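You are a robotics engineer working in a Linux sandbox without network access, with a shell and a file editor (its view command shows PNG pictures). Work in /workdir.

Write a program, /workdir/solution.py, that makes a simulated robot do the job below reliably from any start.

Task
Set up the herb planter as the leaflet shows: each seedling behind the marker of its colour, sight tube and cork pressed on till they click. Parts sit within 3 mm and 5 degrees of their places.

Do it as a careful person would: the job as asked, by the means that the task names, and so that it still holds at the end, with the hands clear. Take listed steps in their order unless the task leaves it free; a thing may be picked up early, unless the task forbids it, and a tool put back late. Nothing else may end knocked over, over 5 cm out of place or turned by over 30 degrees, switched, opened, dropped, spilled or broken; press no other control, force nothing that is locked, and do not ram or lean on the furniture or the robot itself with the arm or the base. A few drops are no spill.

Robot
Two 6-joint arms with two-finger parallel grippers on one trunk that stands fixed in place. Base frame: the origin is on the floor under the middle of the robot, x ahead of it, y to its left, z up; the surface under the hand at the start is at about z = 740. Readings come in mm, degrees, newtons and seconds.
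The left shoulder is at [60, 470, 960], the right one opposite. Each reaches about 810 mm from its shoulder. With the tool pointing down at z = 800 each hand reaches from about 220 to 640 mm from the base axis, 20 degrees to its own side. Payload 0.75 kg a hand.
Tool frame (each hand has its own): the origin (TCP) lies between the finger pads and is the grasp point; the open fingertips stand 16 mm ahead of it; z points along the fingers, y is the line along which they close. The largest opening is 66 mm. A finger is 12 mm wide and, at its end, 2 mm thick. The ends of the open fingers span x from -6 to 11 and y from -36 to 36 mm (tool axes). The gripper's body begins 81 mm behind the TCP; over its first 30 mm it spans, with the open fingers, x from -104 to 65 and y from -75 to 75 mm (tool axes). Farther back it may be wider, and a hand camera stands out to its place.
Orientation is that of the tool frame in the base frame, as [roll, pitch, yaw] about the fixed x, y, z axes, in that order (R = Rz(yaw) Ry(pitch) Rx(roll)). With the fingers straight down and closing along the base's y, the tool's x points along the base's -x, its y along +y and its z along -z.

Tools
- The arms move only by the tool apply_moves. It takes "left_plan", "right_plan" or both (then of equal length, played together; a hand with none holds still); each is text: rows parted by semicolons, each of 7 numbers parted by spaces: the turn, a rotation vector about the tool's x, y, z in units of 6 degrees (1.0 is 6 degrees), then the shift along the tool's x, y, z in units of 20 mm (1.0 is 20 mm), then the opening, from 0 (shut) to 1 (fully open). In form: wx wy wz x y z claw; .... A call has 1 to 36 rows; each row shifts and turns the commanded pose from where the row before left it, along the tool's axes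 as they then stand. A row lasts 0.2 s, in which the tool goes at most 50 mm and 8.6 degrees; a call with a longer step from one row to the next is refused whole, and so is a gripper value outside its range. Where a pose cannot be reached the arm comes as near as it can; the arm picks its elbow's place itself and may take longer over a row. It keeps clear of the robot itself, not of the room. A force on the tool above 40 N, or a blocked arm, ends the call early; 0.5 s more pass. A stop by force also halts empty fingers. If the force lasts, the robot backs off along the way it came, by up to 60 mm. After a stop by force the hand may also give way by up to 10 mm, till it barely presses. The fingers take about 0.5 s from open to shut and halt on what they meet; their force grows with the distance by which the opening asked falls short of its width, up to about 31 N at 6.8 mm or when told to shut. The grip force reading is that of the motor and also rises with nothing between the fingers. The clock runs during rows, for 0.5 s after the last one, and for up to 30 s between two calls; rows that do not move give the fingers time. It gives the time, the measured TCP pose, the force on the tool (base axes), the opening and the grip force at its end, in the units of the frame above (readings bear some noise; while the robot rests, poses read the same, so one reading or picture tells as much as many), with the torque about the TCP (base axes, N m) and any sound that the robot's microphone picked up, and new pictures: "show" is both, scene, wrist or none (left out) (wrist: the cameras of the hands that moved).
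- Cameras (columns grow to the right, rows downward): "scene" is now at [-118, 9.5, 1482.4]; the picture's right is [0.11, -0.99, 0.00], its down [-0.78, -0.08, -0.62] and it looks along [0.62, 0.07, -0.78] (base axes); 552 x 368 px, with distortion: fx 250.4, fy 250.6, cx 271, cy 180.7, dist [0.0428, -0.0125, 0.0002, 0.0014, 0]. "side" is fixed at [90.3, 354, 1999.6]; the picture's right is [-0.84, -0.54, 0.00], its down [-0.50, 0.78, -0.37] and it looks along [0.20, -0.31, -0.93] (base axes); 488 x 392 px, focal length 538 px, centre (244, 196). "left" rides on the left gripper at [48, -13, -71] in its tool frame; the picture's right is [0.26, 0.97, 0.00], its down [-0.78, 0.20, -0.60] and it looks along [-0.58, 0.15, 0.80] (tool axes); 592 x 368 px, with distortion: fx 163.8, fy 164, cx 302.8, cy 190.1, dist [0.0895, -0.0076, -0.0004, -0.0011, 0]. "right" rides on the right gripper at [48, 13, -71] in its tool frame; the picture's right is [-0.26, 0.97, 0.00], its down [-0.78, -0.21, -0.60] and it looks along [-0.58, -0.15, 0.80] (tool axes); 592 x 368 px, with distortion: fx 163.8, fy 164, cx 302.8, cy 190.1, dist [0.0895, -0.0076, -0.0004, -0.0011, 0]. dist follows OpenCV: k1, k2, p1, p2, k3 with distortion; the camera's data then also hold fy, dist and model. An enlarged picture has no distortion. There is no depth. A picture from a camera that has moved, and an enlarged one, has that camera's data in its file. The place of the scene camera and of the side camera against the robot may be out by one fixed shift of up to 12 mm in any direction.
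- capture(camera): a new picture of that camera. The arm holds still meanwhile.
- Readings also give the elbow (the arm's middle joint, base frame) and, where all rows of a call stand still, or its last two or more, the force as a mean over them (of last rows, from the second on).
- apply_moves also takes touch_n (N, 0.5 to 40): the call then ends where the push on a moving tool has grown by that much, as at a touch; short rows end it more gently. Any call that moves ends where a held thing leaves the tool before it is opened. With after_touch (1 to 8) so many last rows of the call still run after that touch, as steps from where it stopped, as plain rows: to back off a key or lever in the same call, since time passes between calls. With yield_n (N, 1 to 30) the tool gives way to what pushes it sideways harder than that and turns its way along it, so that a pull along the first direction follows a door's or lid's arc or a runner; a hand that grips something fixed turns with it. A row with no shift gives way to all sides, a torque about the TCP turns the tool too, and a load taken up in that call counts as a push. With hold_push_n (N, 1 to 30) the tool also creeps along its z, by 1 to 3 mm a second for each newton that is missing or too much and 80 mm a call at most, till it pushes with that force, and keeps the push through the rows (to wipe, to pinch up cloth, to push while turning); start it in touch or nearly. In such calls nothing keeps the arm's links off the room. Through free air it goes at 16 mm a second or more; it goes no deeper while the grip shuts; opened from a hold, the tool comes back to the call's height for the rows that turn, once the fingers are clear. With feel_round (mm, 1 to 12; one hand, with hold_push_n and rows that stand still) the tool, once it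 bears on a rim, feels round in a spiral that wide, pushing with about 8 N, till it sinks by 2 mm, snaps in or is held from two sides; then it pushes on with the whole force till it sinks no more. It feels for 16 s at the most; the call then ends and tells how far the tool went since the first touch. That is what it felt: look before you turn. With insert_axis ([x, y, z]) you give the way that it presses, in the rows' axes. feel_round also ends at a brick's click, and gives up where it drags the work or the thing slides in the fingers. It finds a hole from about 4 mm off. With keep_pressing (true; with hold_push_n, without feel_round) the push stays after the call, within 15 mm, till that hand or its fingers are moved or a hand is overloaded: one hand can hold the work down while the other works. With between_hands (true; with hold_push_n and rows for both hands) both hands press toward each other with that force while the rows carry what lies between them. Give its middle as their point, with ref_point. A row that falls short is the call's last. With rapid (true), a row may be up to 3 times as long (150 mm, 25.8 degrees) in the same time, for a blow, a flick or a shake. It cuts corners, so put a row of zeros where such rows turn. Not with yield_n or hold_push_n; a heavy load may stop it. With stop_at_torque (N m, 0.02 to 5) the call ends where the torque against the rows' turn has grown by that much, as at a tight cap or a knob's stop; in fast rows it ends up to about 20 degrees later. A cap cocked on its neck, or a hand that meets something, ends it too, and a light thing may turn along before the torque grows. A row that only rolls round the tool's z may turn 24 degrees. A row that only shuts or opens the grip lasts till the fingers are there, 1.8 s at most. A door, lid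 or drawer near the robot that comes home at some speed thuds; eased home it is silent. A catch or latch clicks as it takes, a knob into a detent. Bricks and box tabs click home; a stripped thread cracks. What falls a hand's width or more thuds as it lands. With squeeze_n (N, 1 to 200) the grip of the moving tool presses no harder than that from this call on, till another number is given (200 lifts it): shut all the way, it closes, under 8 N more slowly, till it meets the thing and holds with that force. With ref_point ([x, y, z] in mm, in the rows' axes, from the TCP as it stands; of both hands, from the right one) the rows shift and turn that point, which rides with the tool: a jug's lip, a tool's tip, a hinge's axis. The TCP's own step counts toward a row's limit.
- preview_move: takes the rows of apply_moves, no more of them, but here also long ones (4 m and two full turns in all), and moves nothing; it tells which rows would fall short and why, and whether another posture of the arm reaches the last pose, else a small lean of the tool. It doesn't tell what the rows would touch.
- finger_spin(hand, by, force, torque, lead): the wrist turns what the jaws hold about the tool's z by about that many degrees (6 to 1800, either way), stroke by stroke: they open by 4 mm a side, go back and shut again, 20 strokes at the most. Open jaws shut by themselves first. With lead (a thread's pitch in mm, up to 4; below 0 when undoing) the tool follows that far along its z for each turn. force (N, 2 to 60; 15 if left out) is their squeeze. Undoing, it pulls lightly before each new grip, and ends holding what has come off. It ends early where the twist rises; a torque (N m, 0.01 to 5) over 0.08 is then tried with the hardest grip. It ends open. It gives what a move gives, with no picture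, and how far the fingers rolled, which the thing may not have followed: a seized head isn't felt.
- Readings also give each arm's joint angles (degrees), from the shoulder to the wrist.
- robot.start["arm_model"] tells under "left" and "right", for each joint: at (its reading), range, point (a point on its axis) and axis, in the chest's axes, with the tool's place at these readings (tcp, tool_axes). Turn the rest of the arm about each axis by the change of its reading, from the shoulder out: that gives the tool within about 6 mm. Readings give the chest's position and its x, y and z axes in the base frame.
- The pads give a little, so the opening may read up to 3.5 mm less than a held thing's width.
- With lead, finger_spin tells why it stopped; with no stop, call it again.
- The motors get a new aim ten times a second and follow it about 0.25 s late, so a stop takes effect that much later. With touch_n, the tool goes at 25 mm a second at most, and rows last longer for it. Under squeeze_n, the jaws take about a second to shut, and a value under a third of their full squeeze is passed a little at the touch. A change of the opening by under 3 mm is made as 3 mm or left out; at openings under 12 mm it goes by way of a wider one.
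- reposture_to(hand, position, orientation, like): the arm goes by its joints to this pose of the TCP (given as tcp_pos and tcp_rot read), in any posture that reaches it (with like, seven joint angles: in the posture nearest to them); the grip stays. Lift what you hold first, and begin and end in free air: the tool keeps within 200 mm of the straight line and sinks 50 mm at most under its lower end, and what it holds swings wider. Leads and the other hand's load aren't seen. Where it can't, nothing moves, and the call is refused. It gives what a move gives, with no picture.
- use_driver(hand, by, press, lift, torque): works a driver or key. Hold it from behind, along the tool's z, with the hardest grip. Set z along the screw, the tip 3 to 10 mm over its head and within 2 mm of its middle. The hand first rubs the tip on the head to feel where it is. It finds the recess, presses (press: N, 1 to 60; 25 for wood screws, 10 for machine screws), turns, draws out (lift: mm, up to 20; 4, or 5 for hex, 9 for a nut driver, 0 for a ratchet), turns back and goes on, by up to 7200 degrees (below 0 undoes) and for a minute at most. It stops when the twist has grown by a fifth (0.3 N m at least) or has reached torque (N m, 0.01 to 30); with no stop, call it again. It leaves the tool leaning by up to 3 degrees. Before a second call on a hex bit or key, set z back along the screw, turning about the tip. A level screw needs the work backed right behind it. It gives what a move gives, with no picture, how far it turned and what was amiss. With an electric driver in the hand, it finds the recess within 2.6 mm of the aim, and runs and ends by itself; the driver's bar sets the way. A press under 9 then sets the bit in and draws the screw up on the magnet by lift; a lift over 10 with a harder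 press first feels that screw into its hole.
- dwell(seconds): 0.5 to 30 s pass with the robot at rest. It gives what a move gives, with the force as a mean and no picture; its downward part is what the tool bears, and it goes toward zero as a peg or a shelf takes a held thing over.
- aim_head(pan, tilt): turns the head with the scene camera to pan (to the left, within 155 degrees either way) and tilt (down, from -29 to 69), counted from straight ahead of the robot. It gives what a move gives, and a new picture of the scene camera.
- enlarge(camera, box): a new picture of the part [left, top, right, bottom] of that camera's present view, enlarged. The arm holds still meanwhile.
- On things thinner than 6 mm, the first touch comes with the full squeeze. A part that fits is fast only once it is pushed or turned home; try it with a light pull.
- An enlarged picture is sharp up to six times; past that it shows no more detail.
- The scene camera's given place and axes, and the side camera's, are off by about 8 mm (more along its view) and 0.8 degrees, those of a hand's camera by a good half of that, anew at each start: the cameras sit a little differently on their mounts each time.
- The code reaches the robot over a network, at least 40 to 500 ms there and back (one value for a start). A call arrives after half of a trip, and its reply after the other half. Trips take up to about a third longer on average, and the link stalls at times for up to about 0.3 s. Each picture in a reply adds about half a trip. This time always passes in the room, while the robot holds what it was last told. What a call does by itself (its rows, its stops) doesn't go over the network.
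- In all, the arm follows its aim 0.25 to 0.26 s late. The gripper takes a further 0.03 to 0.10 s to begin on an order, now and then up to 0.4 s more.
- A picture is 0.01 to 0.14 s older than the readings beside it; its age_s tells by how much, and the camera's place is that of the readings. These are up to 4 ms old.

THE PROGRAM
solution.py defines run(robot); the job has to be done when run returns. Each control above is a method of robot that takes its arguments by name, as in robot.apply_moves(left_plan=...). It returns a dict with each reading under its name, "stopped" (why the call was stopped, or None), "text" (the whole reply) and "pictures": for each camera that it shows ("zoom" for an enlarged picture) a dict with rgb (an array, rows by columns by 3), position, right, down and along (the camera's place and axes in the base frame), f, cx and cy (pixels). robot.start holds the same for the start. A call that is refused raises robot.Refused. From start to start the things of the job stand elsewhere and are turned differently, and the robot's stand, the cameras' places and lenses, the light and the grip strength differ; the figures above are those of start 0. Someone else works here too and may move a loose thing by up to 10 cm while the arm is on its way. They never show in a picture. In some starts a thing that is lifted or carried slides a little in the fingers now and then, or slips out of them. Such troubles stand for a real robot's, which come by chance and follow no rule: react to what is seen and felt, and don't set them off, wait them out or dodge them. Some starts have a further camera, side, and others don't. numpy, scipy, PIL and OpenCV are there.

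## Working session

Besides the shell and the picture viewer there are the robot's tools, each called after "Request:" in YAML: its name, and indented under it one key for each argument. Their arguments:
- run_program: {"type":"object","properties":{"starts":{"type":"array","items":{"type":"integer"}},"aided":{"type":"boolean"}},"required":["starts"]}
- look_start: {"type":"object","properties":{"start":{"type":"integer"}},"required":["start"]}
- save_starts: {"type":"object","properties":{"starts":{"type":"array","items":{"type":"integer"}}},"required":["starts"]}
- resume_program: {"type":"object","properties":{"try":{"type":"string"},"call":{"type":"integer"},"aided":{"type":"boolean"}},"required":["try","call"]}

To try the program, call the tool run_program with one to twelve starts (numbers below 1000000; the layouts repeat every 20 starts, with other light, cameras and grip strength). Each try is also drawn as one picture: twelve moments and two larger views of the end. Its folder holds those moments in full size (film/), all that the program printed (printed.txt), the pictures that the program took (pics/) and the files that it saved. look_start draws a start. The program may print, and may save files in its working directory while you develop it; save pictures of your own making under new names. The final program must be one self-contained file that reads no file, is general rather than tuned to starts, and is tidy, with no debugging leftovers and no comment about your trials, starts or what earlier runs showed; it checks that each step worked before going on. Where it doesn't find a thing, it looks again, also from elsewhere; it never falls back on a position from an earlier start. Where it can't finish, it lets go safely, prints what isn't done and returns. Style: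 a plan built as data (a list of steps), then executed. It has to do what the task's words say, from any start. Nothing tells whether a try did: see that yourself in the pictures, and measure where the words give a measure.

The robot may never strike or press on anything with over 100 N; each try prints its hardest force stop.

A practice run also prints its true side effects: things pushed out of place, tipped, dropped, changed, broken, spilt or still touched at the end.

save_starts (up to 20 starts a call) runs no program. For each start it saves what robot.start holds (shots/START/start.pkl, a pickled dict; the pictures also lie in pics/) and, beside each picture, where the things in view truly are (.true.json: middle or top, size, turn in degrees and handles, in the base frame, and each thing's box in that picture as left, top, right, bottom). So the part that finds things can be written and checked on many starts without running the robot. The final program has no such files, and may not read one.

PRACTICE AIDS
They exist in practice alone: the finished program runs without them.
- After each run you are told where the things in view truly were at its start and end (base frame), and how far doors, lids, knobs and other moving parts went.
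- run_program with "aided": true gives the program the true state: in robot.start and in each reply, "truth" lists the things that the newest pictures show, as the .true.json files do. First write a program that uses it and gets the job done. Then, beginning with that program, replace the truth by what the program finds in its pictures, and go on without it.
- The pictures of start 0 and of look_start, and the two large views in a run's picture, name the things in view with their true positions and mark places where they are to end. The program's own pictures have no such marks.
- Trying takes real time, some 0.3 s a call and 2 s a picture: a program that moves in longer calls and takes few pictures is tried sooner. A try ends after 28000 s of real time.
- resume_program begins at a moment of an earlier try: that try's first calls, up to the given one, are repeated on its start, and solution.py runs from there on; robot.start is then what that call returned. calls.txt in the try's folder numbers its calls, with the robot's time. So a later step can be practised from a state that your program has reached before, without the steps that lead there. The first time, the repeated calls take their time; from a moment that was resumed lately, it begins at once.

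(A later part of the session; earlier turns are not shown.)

```bash
cd /workdir && cat src/55_reach.py
```

```text
# ---------------------------------------------------------------------------------- reach

PAD = np.array([2.0, 0.0, 12.0])
TIP = np.array([5.0, 0.0, 16.0])
LIFT = 28.0
HOVER = 10.0
SPARE = 13.0


def tool_axes(heading, tilt):
    """The tool's axes when its fingers point down, tilted out toward heading."""
    return turn([0, 0, heading]) @ turn([0, -tilt, 0]) @ np.diag([-1.0, 1, -1])


def wires(pairs, spacing):
    return np.vstack([np.linspace(a, b, int(norm(np.subtract(b, a)) / spacing) + 2)
                      for a, b in pairs])


def cage(low, high):
    corners = box_corners(low, high)
    return [(a, b) for a in corners for b in corners if (a < b).sum() == 1 and (a > b).sum() == 0]


FINGER = wires([((-2.8, 0, 16), (-26, 6.6, -50)), ((6.9, 0, 16), (12, 6.6, -50)),
                ((-2.8, 2.9, 16), (-26, 24, -50)), ((6.9, 2.9, 16), (21, 30, -50)),
                ((2, 2.9, 16), (0, 28, -50)), ((33, 6, -48), (33, 31, -48)),
                ((33, 6, -60), (33, 31, -60))], 3)
HOUSING = wires(cage((-30, -75, -111), (30, 75, -81)) + cage((-104, -35, -140), (-30, 35, -81))
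                + cage((42, -25, -95), (65, 25, -65)) + cage((-35, -35, -200), (35, 35, -111)), 9)


def clearances(bench, points, others):
    """The least distance of the points from each of the other parts."""
    gaps = []
    for other in others:
        shape, local = other.kind.shape, carry(inverse(other.pose), points)
        near = ((local > shape.low - 30) & (local < shape.high + 30)).all(axis=1)
        gaps.append(shape.clearance(local[near]).min() if near.any() else 30.0)
    return np.array(gaps + [(points[:, 2] - bench.board.pose[2, 3] + BOARD[2]).min()])


def housing_clearances(bench, tool, others):
    """As clearances, for the gripper's body, which also keeps off the leaflet and other kits."""
    points = carry(tool, HOUSING)
    local = carry(inverse(bench.board.pose), points)
    beside = np.maximum(local[:, 2] - 35, BOARD[1] + 20 - np.abs(local[:, 1]))
    behind = BOARD[0] + 35 + 0.15 * local[:, 2] - local[:, 0]
    return np.r_[clearances(bench, points, others), beside.min(), behind.min()]


def fingers_at(tool, gap):
    return carry(tool, np.vstack(finger_points(FINGER, gap)))


@dataclass(eq=False)
class Grip:
    """One hand on a part: the tool's pose in the part's frame, the fingers' opening and a cost."""
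    hand: Hand
    tool: np.ndarray
    opening: float
    cost: float = 0.0


def rise_over(part, tool):
    """How far the tool rises from its grip till its fingertips are over the part."""
    top = carry(part.pose, box_corners(part.kind.shape.low, part.kind.shape.high))[:, 2].max()
    return top - carry(tool, FINGER)[:, 2].min() + 8


def grips_on(kind, hands):
    """Each way to hold a kind of part that stands upright."""
    for hand, (y, width), heading, tilt in product(hands, kind.holds, kind.headings,
                                                   range(10, kind.tilt + 1, 5)):
        axes = tool_axes(heading, tilt)
        place = (0, y, kind.low - (FINGER @ axes[2]).min()) - axes @ PAD * (1, 1, 0)
        yield Grip(hand, pose(place, axes), width + SPARE,
                   ((tilt - 20) / 45) ** 2 + abs(heading) / 12 + abs(y) / 200)


def fallen_grips_on(kind, hands):
    """Each way to hold a kind of part that has fallen over. The fingertips may graze the ground."""
    for hand, (y, width), pitch, heading, tilt in product(hands, kind.holds, kind.falls, (0, 180),
                                                          range(-35, 46, 10)):
        rest, axes = kind.shape.resting(pitch), tool_axes(heading, tilt)
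        place = carry(rest, (0, y, kind.low + 6.5)) - axes @ PAD
        place[2] = max(place[2], -(FINGER @ axes[2]).min())
        yield Grip(hand, inverse(rest) @ pose(place, axes), width + SPARE, (tilt / 60) ** 2)


def touches_on(kind, hands):
    """Each way to set the shut fingertips on the top of a kind of part."""
    for hand, tilt in product(hands, range(5, 46, 5)):
        axes = tool_axes(0, tilt)
        yield Grip(hand, pose(kind.shape.high[2] * UP - axes @ TIP, axes), 0, (tilt / 30) ** 2)


def posture_cost(hand, tool, rise):
    """Grows as the arm nears its full length, the wrist gets straight or twisted, or the tool flat."""
    stretch = max(norm(hand.gauge.arm(raised(tool, height))) for height in (0, rise))
    if stretch > hand.LONGEST:
        return np.inf
    angles, limits = hand.gauge.posture(tool), hand.chain.limits
    spare = np.minimum(angles - limits[:, 0], limits[:, 1] - angles) / (5, 1, 1, 8, 8, 8)
    return np.exp((stretch - hand.LONGEST) / 10) + np.exp((18 - angles[4]) / 6) \
        + (angles[3] / 100) ** 2 + (angles[5] / 150) ** 2 + np.exp(4 - 2 * spare.min()) \
        + (max(128 - lean_of(tool), 0) / 10) ** 2


def crowding_cost(bench, part, tool, gap, graze):
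    """Grows as the fingers, open by gap, or the gripper's body come near other things."""
    others = bench.known(part)
    fingers = clearances(bench, fingers_at(raised(tool, graze), min(gap, Hand.WIDEST)), others)
    housing = housing_clearances(bench, tool, others)
    if fingers.min() < 0.8 or housing.min() < 5:
        return np.inf
    return np.exp(-fingers / 2.5).sum() + 2 * np.exp(-housing / 6).sum()


def stances(bench, part, frame, grips, rise):
    """For each grip on the part at frame: its least cost, and the part's spin that gives that."""
    spins = yaws(0, 175, 10) if part.kind.round and abs(frame[2, 2]) > 0.7 else [np.eye(4)]
    table = dict.fromkeys(grips, (np.inf, None))
    for grip in table:
        for cost, spin in sorted(((posture_cost(grip.hand, frame @ spin @ grip.tool, rise), spin)
                                  for spin in spins), key=FIRST):
            if cost >= min(table[grip][0], 30):
                break
            cost += crowding_cost(bench, part, frame @ spin @ grip.tool, grip.opening,
                                  3 * fallen(frame))
            table[grip] = min(table[grip], (cost, spin), key=FIRST)
    return table


def stops(bench, part, lying):
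    """Steps to free places where the part could wait, each with the part's attitude there."""
    kind, shape = part.kind, part.kind.shape
    stands = kind.round or not kind.sockets
    attitudes = [np.eye(4)] * stands \
        + [shape.resting(kind.falls[0], yaw) for yaw in range(0, 360 * lying, 30)]
    places = [(replace(step, name='stop'), np.eye(4)) for step in bench.berths(part) if not stands]
    places += [(Step('stop', part.name, 'board', tuple(spot), 5), attitude) for spot, attitude
               in product(sorted(lattice(np.eye(4), BOARD[:2] - 35, 45), key=norm), attitudes)]
    for step, attitude in places:
        frame = bench.seat(step) @ attitude
        others = bench.known(part, bench.board, bench.placed(step.base))
        edges = np.vstack([carry(other.pose, other.kind.shape.cloud())
                           for other in [bench.board, *others]])
        gaps = clearances(bench, carry(frame, shape.cloud()), others)[:-1]
        if min([*gaps, shape.clearance(carry(inverse(frame), edges)).min()]) > 12:
            yield step, attitude


def next_carry(bench, hands, part, step):
    """The best carry toward the step's place: straight there, or to a stop for a new grip.

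    Returns the grip, the part's spin in it, the step that it ends with and the attitude there.
    """
    kind, holders = part.kind, [hand for hand in hands if hand.part is part]
    lying = fallen(holders[0].origin if holders else part.pose)
    grips = [*grips_on(kind, hands), *fallen_grips_on(kind, hands * int(lying))]
    rise = max(kind.shape.high[2] - kind.low + 8, LIFT)
    starts = {Grip(hand, inverse(hand.hold), hand.held_gap + SPARE): (0, np.eye(4))
              for hand in holders} or stances(bench, part, part.pose, grips, rise)
    starts = {grip: start for grip, start in starts.items() if start[0] < np.inf}
    best, rest = (np.inf,), {}
    for tried, (place, attitude) in enumerate(chain([(step, np.eye(4))], stops(bench, part, lying))):
        if best[0] < 3.15 + 0.15 * tried or tried > 120 or not starts:
            break
        table = stances(bench, part, bench.seat(place) @ attitude, [*grips, *starts],
                        max(rise, place.clear + HOVER))
        onward = 2 + min(table[grip][0] + rest[grip] for grip in grips) if rest else 0
        costs = {grip: grip.cost + cost + onward for grip, (cost, _) in table.items()}
        rest = {grip: min(costs[grip], rest.get(grip, np.inf)) for grip in grips}
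        for grip, (cost, spin) in starts.items():
            if cost + costs[grip] < best[0]:
                best = (cost + costs[grip], grip, spin, place, attitude @ table[grip][1])
    if best[0] == np.inf:
        raise Trouble(f'no hand can bring the {part.name} to its place')
    return best[1:]


def lift_for(bench, hand):
    """How far the hand has to rise for the part in it to come free."""
    points = carry(hand.pose @ hand.hold, hand.part.kind.shape.cloud())
    return next((height for height in np.arange(LIFT, 90, 8)
                 if clearances(bench, points + height * UP, bench.known()).min() > 3), LIFT)


def within_reach(hand, frame):
    """The frame, drawn toward the shoulder till the arm reaches it."""
    while norm(hand.gauge.arm(frame)) > hand.LONGEST:
        frame = pose(frame[:3, 3] - 3 * unit(hand.gauge.arm(frame) * (1, 1, 0)), frame[:3, :3])
    return frame


def way_to(bench, hand, goal):
    """Three stretches of joint angles (up, across, down) that keep clear of all that is mapped."""
    others, ways = bench.known(), []

    def over(frame, height):
        return within_reach(hand, raised(frame, max(height - frame[2, 3], 0)))

    def gap(angles):
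        tool = hand.gauge.pose(angles)
        points = fingers_at(tool, hand.gap if hand.part else max(hand.gap, hand.opening))
        if hand.part:
            points = np.vstack([points, carry(tool @ hand.hold, hand.part.kind.shape.cloud())])
        return min(clearances(bench, points, others).min(),
                   housing_clearances(bench, tool, others).min())

    lowest = min(hand.pose[2, 3], goal[2, 3])
    ends = max(6 - gap(hand.angles), 0)
    for height in np.arange(lowest + 10, lowest + 200, 20):
        up = hand.line(hand.angles, over(hand.pose, height), 20)
        across = hand.swing(up[-1], over(goal, height), 30 if hand.part else 40)
        down = hand.line(across[-1], goal, 15)
        between = [(a + b) / 2 for a, b in zip([up[-1], *across], across)]
        least = min(min(map(gap, across + between)) - 8, min(map(gap, up + down)) + ends)
        ways.append((least, [up, across, down]))
        if least > 5:
            break
    return max(ways, key=FIRST)[1]
```

```bash
cd /workdir && cat src/60_job.py; cat dev/wrap.py
```

```text
# ---------------------------------------------------------------------------------- the job

IN_HAND = np.array([1.5, 0.5, 1.5, 1.0, 3.0, 2.0])
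LOOSE = np.array([3, 3, 0, 0, 0, 2.0])
TUMBLED = np.array([0, 0, 1.5, 3, 3, 3])
SEARCHES = ((1, (4, 2)), (1, (8, 4, 2)), (3, (24, 10, 4, 2)))
DITHER = np.array([(0, 0), (0, 0), (1, 0), (-1, 0), (0, 1), (0, -1), (2, 0), (-2, 0), (1, 1), (-1, -1),
                   (1, -1), (-1, 1), (2, 1), (-2, -1), (2, -1), (-2, 1)]) * (0.9, 0.7)
TRIES, MOVES = 6, 30


class Job:
    """Carries out the plan, step by step, and checks each step with the cameras."""

    def __init__(self, robot):
        self.robot, self.bench = robot, Bench(robot)
        self.hands = [Hand(robot, side) for side in ('left', 'right')]
        self.doubted = set()

    def park(self, hand):
        if hand.parked:
            return
        if self.bench.board.pose is None:
            hand.move(hand.home, 35)
        else:
            hand.follow(sum(way_to(self.bench, hand, hand.home), []))
        hand.parked = True

    def travel(self, hand, goal):
        """Takes the hand over the kit to goal, with the other one out of the way."""
        for other in self.hands:
            if other is not hand:
                self.park(other)
        hand.follow(sum(way_to(self.bench, hand, goal), []))

    def survey(self):
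        for hand in self.hands:
            self.park(hand)
        self.bench.survey([hand.part for hand in self.hands])

    def calibrate(self, hand):
        """Finds the hand's camera on its mount, and by that camera the hand on the map."""
        trough, side = self.bench.trough, np.sign(hand.chain.shoulder[1])
        shots = [(View(self.robot.start['pictures'][hand.side]),
                  self.robot.start[f'{hand.side}_finger_gap'])]
        for place, heading, opening in (((-170, 220, 170), 10, 20), ((-150, 130, 160), -10, 40),
                                        ((-70, 60, 150), -25, 60)):
            hand.opening = opening
            goal = pose(carry(trough.pose, np.multiply(place, (1, side, 1))),
                        tool_axes(heading * side, 25))
            self.travel(hand, within_reach(hand, goal))
            shots.append((hand.picture(), hand.gap))
        view = shots[-1][0]
        view.mount, sharpness = find_mount(hand.given_mount, shots)
        places = np.vstack([lattice(raised(trough.pose, rise), (70, 70), 5)
                            for rise in (-24, -12, 0, 12, 24)])
        found = scan(view, hand.pose, trough.kind.shape, yaws(yaw_of(trough.pose), 12, 3), places, 5)
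        bodies = [part.body() for part in self.bench.known()] + [finger_masks(hand.gap)]
        fit = max((Fit(trough.pose @ inverse(seen) @ hand.pose, (8, 8, 8, 3, 3, 3), bodies).run(
            [view], (30, 10, 5, 3)) for seen in distinct(found, 3)), key=lambda fit: fit.support)
        if fit.support < SHOWN + 0.1 or sharpness < 0.3:
            raise Trouble(f'the {hand.side} camera does not find the kit')
        hand.mount, hand.calibrated = view.mount, True
        hand.gauge.learn(hand.angles, fit.bearer, fit.doubt)

    def look(self, hand, focus=None, spots=(), slack=None):
        """Finds by its camera where the hand, the part in it and the focus part are.

        The picture is enlarged round each of the spots. With slack, the focus part has to show.
        """
        bench, view, best = self.bench, hand.picture(), (-np.inf,)
        spread = 1.5 * hand.gauge.spread(hand.angles) + (1, 1, 1, 0.3, 0.3, 0.3)
        for width, reaches in SEARCHES:
            bodies = bench.bodies({} if slack is None else {focus: np.multiply(slack, width)})
            needed = {} if slack is None else {focus: bodies[focus]}
            if hand.part:
                bodies[hand.part] = needed[hand.part] = Body(
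                    hand.part.kind.shape, hand.hold, IN_HAND * width, True,
                    pivot=carry(inverse(hand.hold), PAD))
            fit = Fit(hand.pose, spread * width, [*bodies.values(), finger_masks(hand.gap)])
            fit.run([view], reaches)
            supports = [fit.support] + [body.support for body in needed.values() if body.seen > 12]
            strain = (fit.way_back() / fit.slacks * width)[
                [0] + [1 + fit.loose.index(body) for body in needed.values()]]
            score = sum(supports) - 0.02 * np.log1p((strain ** 2).sum(axis=1)).sum()
            best = max(best, (score, fit, bodies, needed, min(supports)), key=FIRST)
            if best[-1] > (0.8 if reaches[0] < 7 else 0.65):
                break
        _, fit, bodies, needed, _ = best
        fit.run([view] + [enlarged(self.robot, hand.side, view, fit.bearer,
                                   spot + box_corners([-24] * 3, [24] * 3)) for spot in spots],
                (2, 2))
        for part, body in needed.items():
            if not body.shows:
                raise Trouble(f'the {hand.side} camera does not show the {part.name} where it was')
        if fit.support < SHOWN + 0.05:
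            raise Trouble(f'the {hand.side} camera does not show the kit where it was')
        hand.gauge.learn(hand.angles, fit.bearer, fit.doubt)
        change = hand.pose @ inverse(fit.bearer)
        for part in bench.known(bench.board) if focus else ():
            if bench.stack(part)[0] is bench.stack(focus)[0] and bodies[part].shows:
                frame = bodies[part].pose
                bench.shift(part, pose((*carry(change, frame[:3, 3])[:2], frame[2, 3]),
                                       frame[:3, :3]))
        if hand.part:
            hand.hold = bodies[hand.part].pose
        return bodies

    def arrive(self, hand, goal, *sight):
        """Takes the hand to goal and looks, also whether a loose part is gone from its place."""
        self.travel(hand, goal)
        for part, body in self.look(hand, *sight).items():
            if body.seen > 60 and body.support < 0.15 and not part.step and part not in self.doubted:
                self.doubted.add(part)
                raise Trouble(f'the {part.name} seems to have been moved')

    def scout(self, part):
        """Searches with the hands' cameras, all over the board, for a part that the head misses."""
        for hand, x in product(self.hands, (-140, 0, 140)):
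            tile = self.bench.board.pose @ pose((x, 145 * np.sign(hand.chain.shoulder[1]), 0))
            goal = pose(tile[:3, 3] + (-90, 0, 190), tool_axes(0, 0))
            self.arrive(hand, within_reach(hand, goal))
            view = enlarged(self.robot, hand.side, hand.picture(), hand.pose,
                            carry(tile, box_corners((-90, -150, 0), (90, 150, 0))))
            part.pose = self.bench.search(part, view, hand.pose, (tile, (90, 150)))
            if part.pose is not None:
                return
        raise Trouble(f'no {part.name} is in sight')

    def fetch(self, part, grip):
        """Grips the part and lifts it clear."""
        hand, rise = grip.hand, rise_over(part, part.pose @ grip.tool)
        slack = LOOSE + TUMBLED * (lean_of(part.pose) > 2)

        def goal():
            return part.pose @ grip.tool

        hand.opening = min(grip.opening, hand.WIDEST)
        self.arrive(hand, raised(goal(), rise + HOVER), part, (), slack)
        hand.follow(hand.line(hand.angles, raised(goal(), rise), 6))
        hand.move(hand.hover(goal(), PAD, 7), 6)
        self.look(hand, part, [carry(goal(), PAD)], slack / 2)
        for _ in range(4):
            hand.line_up(goal(), PAD)
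            hand.sink(PAD, carry(goal(), PAD)[2], 1.5 * fallen(part.pose))
            if norm(carry(hand.pose, PAD) - carry(goal(), PAD)) < 2.5 + fallen(part.pose):
                break
        hand.set_fingers(0, squeeze_n=part.kind.squeeze)
        if not max(grip.opening - SPARE - 6, 2) < hand.gap < grip.opening - SPARE + 4:
            hand.set_fingers(grip.opening)
            hand.move(raised(hand.pose, rise), 8)
            raise Trouble(f'the grip on the {part.name} has missed')
        hand.part, hand.hold, hand.held_gap = part, inverse(hand.pose) @ part.pose, hand.gap
        hand.origin, hand.heard = part.pose, ''
        part.pose, part.step, part.clicked = None, None, False
        self.look(hand, spots=[carry(hand.pose, PAD)])
        self.draw_out(hand, hand.origin)

    def draw_out(self, hand, rest):
        """Lifts the held part clear from its pose rest, with a wiggle where it binds in a socket."""
        rise = lift_for(self.bench, hand)
        hand.move(raised(rest, 2) @ inverse(hand.hold), 5, free=False)
        for yaw in (0, 2, -2, 4, -4):
            hand.move(raised(rest @ upright((0, 0, 0), yaw), rise) @ inverse(hand.hold), 5, False)
            if (hand.pose @ hand.hold)[2, 3] > rest[2, 3] + rise - 13:
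                return
        name = hand.part.name
        self.let_go(hand)
        raise Trouble(f'the {name} is stuck')

    def put(self, hand, step, spin):
        """Brings the held part to its place, taps it into each opening, and lets go of it there."""
        part, bench, base = hand.part, self.bench, self.bench.placed(step.base)
        side = np.sign(step.end * inverse(hand.hold)[1, 3])
        end = pose((0, side * step.end, 0))

        def goal(height, aside=(0, 0), slant=0):
            return bench.seat(step) @ end @ pose((*aside, height), turn([-side * slant, 0, 0])) \
                @ inverse(end) @ spin @ inverse(hand.hold)

        def tip():
            return (hand.hold @ end)[:3, 3]

        def heights():
            ends = carry(hand.pose @ hand.hold, [end[:3, 3], -end[:3, 3]])
            return ends[:, 2] - (bench.seat(step) @ spin)[2, 3]

        def sights():
            return carry(base.pose, step.sights or [step.at + step.clear * UP])

        def look():
            self.look(hand, base, sights())

        def enters(height, depth, slant, aside):
            aside = (spin @ inverse(hand.hold))[:2, :2] @ aside - (0, side * slant / 2)
            hand.move(hand.hover(goal(height, aside, slant), tip(), 6), 5)
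            look()
            hand.line_up(goal(height, aside, slant), tip())
            if hand.sink(tip(), bench.seat(step)[2, 3] + height, depth):
                look()
            return heights()[0] < height - depth + 1.5

        def seats(shove):
            aside = (0, side * shove)
            if step.end:
                hand.move(goal(3, aside, step.gates[-1][2]), 4, free=False)
            hand.move(goal(-2, aside), 4, free=False)
            look()
            if heights().max() > 1.5 + 1.5 * step.clicks:
                hand.push(goal(heights().mean()), hand.hold[:3, 3], 5)
                look()
            return heights().max() < 3.5 + 1.5 * step.clicks

        self.arrive(hand, goal(step.clear + HOVER), base, sights(),
                    None if base is bench.board else STANDING)
        if not (all(any(enters(*gate, aside) for aside in DITHER) for gate in step.gates)
                and any(seats(shove) for shove in (3, 6, 0))):
            raise Trouble(f'the {part.name} does not go into its place')
        self.let_go(hand)
        self.check(hand, part, step, spin)

    def let_go(self, hand):
        part = hand.part
        hand.relax()
        part.pose, hand.part = hand.pose @ hand.hold, None
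        hand.set_fingers(hand.held_gap + SPARE)
        hand.move(raised(hand.pose, rise_over(part, hand.pose)), 5)

    def check(self, hand, part, step, spin):
        """Looks at a part that was let go, and notes the step as done if it sits in its place."""
        seat = self.bench.seat(step)

        def settled():
            off = inverse(seat) @ part.pose @ inverse(spin)
            return seat @ upright(off[:3, 3] * (1, 1, 0), yaw_of(off)) @ spin

        part.pose = settled()
        self.look(hand, part, [carry(part.pose, part.kind.low * UP)], (2, 2, 1.5, 0.7, 0.7, 1))
        off, part.pose = step_between(seat @ spin, part.pose), settled()
        if off[2] > 2.5 + 3 * step.clicks or step.gates and norm(off[:2]) > 4:
            raise Trouble(f'the {part.name} does not sit in its place')
        part.step, part.clicked = step if step in PLAN else None, 'snap' in hand.heard

    def press(self, part):
        """Presses a part home with the shut fingertips, harder and harder till it clicks."""
        table = stances(self.bench, part, part.pose, touches_on(part.kind, self.hands), HOVER)
        grip = min(table, key=lambda grip: grip.cost + table[grip][0])
        hand, spin = grip.hand, table[grip][1]

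        def goal():
            return part.pose @ spin @ grip.tool

        hand.opening, hand.heard = 0, ''
        self.arrive(hand, raised(goal(), 2 * HOVER), part, (), STANDING)
        hand.move(hand.hover(goal(), TIP, 8), 5)
        hand.line_up(goal(), TIP)
        hand.sink(TIP, carry(goal(), TIP)[2] + 1)
        for force in (8, 13, 18, 23, 28, 32):
            hand.push(goal(), TIP, force)
            part.clicked = 'snap' in hand.heard
            if part.clicked:
                break
        hand.relax()
        hand.move(raised(hand.pose, 2 * HOVER), 5)
        if not part.clicked:
            raise Trouble(f'the {part.name} has not clicked')

    def done(self, step):
        part = self.bench.placed(step.name)
        return part is not None and (part.clicked or not step.clicks)

    def advance(self, step):
        """Makes the next move toward a step: a grip, a carry or a press."""
        for hand in self.hands:
            if not hand.calibrated:
                return self.calibrate(hand)
        if self.bench.placed(step.name):
            return self.press(self.bench.placed(step.name))
        held = [hand.part for hand in self.hands if hand.part]
        free = [part for part in self.bench.known() if part.name == step.kind and not part.step]
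        if not held + free:
            return self.scout(next(part for part in self.bench.parts
                                   if part.name == step.kind and part.pose is None))
        seat = self.bench.seat(step)[:3, 3]
        part = held[0] if held else max(free, key=lambda part: (
            norm(part.pose[:3, 3] - seat) < 30 or fallen(part.pose), part.pose[1, 3]))
        grip, spin, place, last_spin = next_carry(self.bench, self.hands, part, step)
        if held:
            return self.put(grip.hand, place, last_spin)
        part.pose = part.pose @ spin
        return self.fetch(part, grip)

    def recover(self):
        """Forgets a part that has left the fingers, draws the hands up and maps the bench anew."""
        for hand in self.hands:
            if hand.part and not hand.holds:
                hand.part = None
                hand.set_fingers(hand.held_gap + SPARE)
            if hand.calibrated and not hand.parked:
                hand.move(within_reach(hand, raised(hand.pose, LIFT + HOVER)), 5)
        self.survey()

    def put_back(self):
        """Sets a part that is still held down where it was taken from."""
        for hand in self.hands:
            if hand.holds:
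                goal = hand.origin @ inverse(hand.hold)
                self.travel(hand, raised(goal, LIFT + HOVER))
                hand.move(raised(goal, 5), 5, free=False)
                hand.sink(hand.hold[:3, 3], hand.origin[2, 3])
                self.let_go(hand)

    def succeeds(self, action, *args):
        """Runs an action. Tells whether it went through, and prints the trouble if not."""
        try:
            action(*args)
        except (Trouble, self.robot.Refused) as trouble:
            print('Trouble:', trouble)
            return False
        return True

    def carry_out(self, step):
        """Works at a step till it is done, and sets out anew after each trouble."""
        troubles, mapped = 0, self.bench.board.pose is not None
        self.doubted.clear()
        for _ in range(MOVES):
            if troubles == TRIES or mapped and self.done(step):
                break
            mapped = self.succeeds(self.advance, step) if mapped else self.succeeds(self.recover)
            troubles += not mapped
        return self.done(step)


def run(robot):
    job = Job(robot)
    for _ in range(2):
        for step in PLAN:
            if not job.carry_out(step):
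                break
        job.succeeds(job.put_back)
        job.succeeds(job.recover) or job.succeeds(job.recover)
        left = [step.name for step in PLAN if not job.done(step)]
        if not left:
            print('The planter is set up.')
            return
    print('Not done:', ', '.join(left))


# ======================= development only =======================
import pickle, time, traceback, os, glob, json
np.set_printoptions(precision=1, suppress=True, linewidth=220)
LOG, TRUTH, CALLS = [], {}, [0]
_DEV = open('dev.txt', 'w'); _print = print
def print(*a, **k):
    k.pop('flush', None); _print(*a, file=_DEV, flush=True, **k)
OPT = json.load(open('/workdir/dev/opt.json')) if os.path.exists('/workdir/dev/opt.json') else {}
_rd = Hand.read
def _r2(s, reply): _rd(s, reply); s.force = np.array(reply[s.side + '_contact_force'])
Hand.read = _r2
DROP = {}
class Spy:
    def __init__(s, robot): s._r = robot; s.start = robot.start; s.Refused = robot.Refused; s.t = 0
    def __getattr__(s, name):
        def call(**k):
            CALLS[0] += 1
            cut = DROP.pop('cut', None) if name == 'apply_moves' else None
            if cut:
                key = cut[0] + '_plan'; rows = [q.split() for q in k[key].split(';')]; n = 1 + int(cut[1] * (len(rows) - 1))
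                for q in rows[n:]: q[6] = '%.3f' % min(1, (cut[2] + 9) / 66)
                k[key] = '; '.join(' '.join(q) for q in rows[:n + 3])
            r = getattr(s._r, name)(**k); s.t = r.get('t', s.t)
            if cut: r = dict(r); r['stopped'] = 'forced drop'; r[cut[0] + '_finger_gap'] = 0.0; say('FORCED DROP at row', n, 'of', len(rows))
            for p in (r.get('pictures') or {}).values(): p['call'] = CALLS[0]
            if r.get('truth'): TRUTH['now'] = r['truth']
            extra = [l for l in r['text'].split('\n') if not l.startswith(('left', 'right', 'chest', 't:', 'head')) and name == 'apply_moves']
            if extra: print('      #%d' % CALLS[0], extra)
            return r
        return call
def say(*a): print('#%d' % CALLS[0], *a, flush=True)
_vinit = View.__init__
def _vi(s, picture, mount=None): _vinit(s, picture, mount); s.call = picture.get('call')
View.__init__ = _vi
NAMES = {id(k.shape): n for n, k in KINDS.items()}
LAST = {}
_frun = Fit.run
def _fr(s, views, reaches):
    before, b0 = [b.pose for b in s.bodies], s.bearer
    _frun(s, views, reaches)
    e = dict(calls=[v.call for v in views], mount=views[0].mount, bearer=b0, start=s.start, slack=s.slacks[0], reaches=reaches, out=(s.bearer, s.doubt), truth=TRUTH.get('now'), tag=LAST.get('tag'), gap=LAST.get('gap'),
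             bodies=[dict(name=NAMES.get(id(b.shape)), before=p, start=b.start, pose=b.pose, slack=b.slack, rides=b.rides, used=b.used, pivot=b.pivot[:3, 3], seen=b.seen, support=b.support) for b, p in zip(s.bodies, before)])
    if reaches in ((2, 2), (30, 10, 5, 3)) or len(views) > 1: LOG.append(e)
    if LAST.get('tag'):
        if reaches not in ((2, 2), (30, 10, 5, 3)):
            LAST['n'] = LAST.get('n', 0) + 1
            return s
        t = 'fit%d %s d=%s %.2f' % (LAST.pop('n', 0), LAST['tag'], step_between(s.start, s.bearer), s.support)
        for b, q in zip(s.bodies, e['bodies']):
            if b.rides and b.used or q['name'] and q['name'] == LAST.get('focus') and np.allclose(b.start, LAST.get('fpose')):
                t += ' | %s %s %d/%.2f' % (q['name'], -b.way_back(), b.seen, b.support)
            elif q['name'] and b.seen > 20 and b.support < 0.35: t += ' | ?%s %d/%.2f' % (q['name'], b.seen, b.support)
        say('   ', t)
    return s
Fit.run = _fr
def wrap(cls, name, before=None, after=None):
    f = getattr(cls, name)
    def g(s, *a, **k):
        if before: before(s, *a, **k)
        try: return f(s, *a, **k)
        finally:
            if after: after(s, *a, **k)
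    setattr(cls, name, g)
def _lb(s, hand, focus=None, *a, **k): LAST.update(tag=hand.side, gap=hand.gap, focus=focus and focus.name, fpose=focus.pose if focus else np.eye(4))
def _la(s, hand, *a, **k):
    LAST['tag'] = None
    if LAST.get('put') and s.bench.placed(LAST['put'][1].base):
        part, step, spin = LAST['put']
        P = hand.pose @ hand.hold if hand.part else part.pose
        if P is not None: say('      off', step_between(spin, inverse(s.bench.seat(step)) @ P), 'gap', hand.gap, 'F', hand.force)
wrap(Job, 'look', _lb, _la)
wrap(Job, 'calibrate', lambda s, h: LAST.update(tag='cal ' + h.side, gap=60, focus=None, fpose=np.eye(4)), lambda s, h: (LAST.update(tag=None), say('calibrated', h.side, h.mount[:3, 3], LAST.get('sharp'), 'true-read', step_between(h.read_pose, h.pose))))
_fm = find_mount
def find_mount(*a):
    r = _fm(*a); LAST['sharp'] = '%.2f' % r[1]; return r
def _desc(T): return 'h%.0f t%.0f' % (np.degrees(np.arctan2(-T[0, 1], T[1, 1])), np.degrees(np.arccos(-T[2, 2])))
wrap(Job, 'fetch', lambda s, part, grip: say('FETCH', part.name, part.pose[:3, 3], 'lean %.0f' % lean_of(part.pose), grip.hand.side, _desc(part.pose @ grip.tool), 't', s.robot.t))
wrap(Job, 'put', lambda s, h, step, spin: (LAST.update(put=(h.part, step, spin)), say('PUT', step.name, step.at if step.name == 'stop' else '', 'gap', h.gap, _desc(s.bench.seat(step) @ spin @ inverse(h.hold)))), lambda s, *a: LAST.update(put=None))
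wrap(Job, 'press', lambda s, part: say('PRESS', part.name))
def _lu(s, goal, point):
    lv = carry(goal, point)[2]
    say('      line_up %d' % (CALLS[0] - LAST['c']), step_between(goal @ pose(point), s.gauge.pose(s.dipped(s.mean_angles, point, lv)) @ pose(point)), 'up %.1f' % (carry(s.pose, point)[2] - lv)); LAST['goal'] = goal
wrap(Hand, 'line_up', lambda s, *a: LAST.update(c=CALLS[0]), _lu)
wrap(Hand, 'sink', lambda s, *a: LAST.update(c=CALLS[0]), lambda s, point, h, d=0: say('      sink %d' % (CALLS[0] - LAST['c']), step_between(LAST['goal'] @ pose(point), s.pose @ pose(point)), 'F', s.force))
wrap(Hand, 'set_fingers', None, lambda s, o, **k: o == 0 and say('      shut', s.gap))
wrap(Hand, 'push', None, lambda s, goal, point, force: say('      push', force, step_between(goal @ pose(point), s.pose @ pose(point)), 'F', s.force))
def _sv(s, *a):
    e = LOG[-1] if LOG else {}
    say('survey missing', [p.name for p in s.parts if p.pose is None], ' '.join('%s %.2f' % (b['name'].replace('seedling', 's').replace('marker', 'm'), b['support']) for b in e.get('bodies', ()) if b['name'] and b['support'] < 0.65))
    for q in TRUTH.get('now') or ():
        if q['tilt'] > 5 and q['centre'][2] < 950: print('   TILTED', q['name'], q['centre'], q['yaw'], q['tilt'])
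    for p in s.known():
        if lean_of(p.pose) > 2: print('   MAPPED', p.name, carry(p.pose, p.kind.shape.middle), 'lean %.0f toward %.0f' % (lean_of(p.pose), np.degrees(np.arctan2(p.pose[1, 2], p.pose[0, 2]))), 'trough', s.trough.pose[:3, 3])
wrap(Bench, 'survey', None, _sv)
import io, sys
JOINT = []
_cmd = Hand.command
def _c(s, aims, rest=1, **k):
    f, names = sys._getframe(1), []
    while f and len(names) < 5:
        if f.f_code.co_name not in ('g', '<lambda>'): names.append(f.f_code.co_name)
        f = f.f_back
    e = dict(call=CALLS[0] + 1, side=s.side, by=names, part=s.part and s.part.name, aim0=s.aim, q0=s.angles, aims=list(aims), strain=s.strain, sag=s.sag, friction=s.friction, hold=s.hold, F0=s.force)
    if s.part and DROP.get('now') and names[1] == 'travel':
        DROP['now'] = False; DROP['cut'] = (s.side, DROP['rng'].uniform(), s.held_gap)
    try: _cmd(s, aims, rest, **k)
    except Trouble:
        if s.part and not s.holds: say('SLIP', s.part.name, 'at', (s.pose @ s.hold)[:3, 3], 'from', s.origin[:3, 3], names[1:4], 'F', s.force)
        raise
    finally:
        e.update(aim=s.aim, q=s.angles, F=s.force, pose=s.pose, J=s.slopes(s.angles, s.hold[:3, 3] if s.part else PAD)); JOINT.append(e)
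Hand.command = _c
class _P(pickle.Pickler):
    def persistent_id(s, o):
        if isinstance(o, Spy): return ('robot', 0)
        if isinstance(o, Kind): return ('kind', [n for n, k in KINDS.items() if k is o][0])
        if isinstance(o, Step) and o in PLAN: return ('step', PLAN.index(o))
        if isinstance(o, type) and globals().get(o.__name__) is o and o.__module__ == Job.__module__: return ('cls', o.__name__)
class _U(pickle.Unpickler):
    def persistent_load(s, p): return {'robot': lambda: LAST['robot'], 'kind': lambda: KINDS[p[1]], 'step': lambda: PLAN[p[1]], 'cls': lambda: globals()[p[1]]}[p[0]]()
STATES = {}
def _dump(s, *a):
    f = io.BytesIO(); _P(f).dump(s.__dict__); STATES[CALLS[0]] = f.getvalue()
    pickle.dump(STATES, open('states.pkl', 'wb'))
wrap(Job, 'advance', _dump)
_jinit = Job.__init__
def _ji(s, robot):
    LAST['robot'] = robot
    if OPT.get('resume'):
        r, c = OPT['resume']; CALLS[0] = c
        s.__dict__.update(_U(io.BytesIO(pickle.load(open('/workdir/runs/%s/states.pkl' % r, 'rb'))[c])).load())
    else: _jinit(s, robot)
Job.__init__ = _ji
_run = run
def run(robot):
    t = time.time()
    if OPT.get('steps'):
        _co = Job.carry_out
        Job.carry_out = lambda s, step: _co(s, step) if PLAN.index(step) in OPT['steps'] else True
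    if OPT.get('drops'):
        rng = DROP['rng'] = np.random.default_rng(int(abs(robot.start['left_tcp_pos'][0] * robot.start['right_tcp_pos'][1]) * 10) + OPT.get('seed', 0))
        pool = OPT.get('pool') or range(len(PLAN)); chosen = set(rng.choice(pool, OPT['drops'], replace=False)); _co2, gone = Job.carry_out, set()
        def _co3(s, step):
            n = PLAN.index(step)
            if n in gone or s.bench.board.pose is not None and not s.bench.placed(step.base): return True
            DROP['now'] = n in chosen; chosen.discard(n)
            if not _co2(s, step):
                say('STEP FAILED', step.name); gone.add(n); s.succeeds(s.put_back); s.succeeds(s.recover)
            return True
        Job.carry_out = _co3
    try: _run(Spy(robot))
    except Exception: print(traceback.format_exc())
    for q in TRUTH.get('now') or (): print(q['name'], q['centre'], q['yaw'], q['tilt'], q['foot_top_z'])
    pickle.dump(LOG, open('log.pkl', 'wb')); pickle.dump(JOINT, open('joint.pkl', 'wb'))
    say('END real %.0fs cpu %.0fs' % (time.time() - t, time.process_time()))
```

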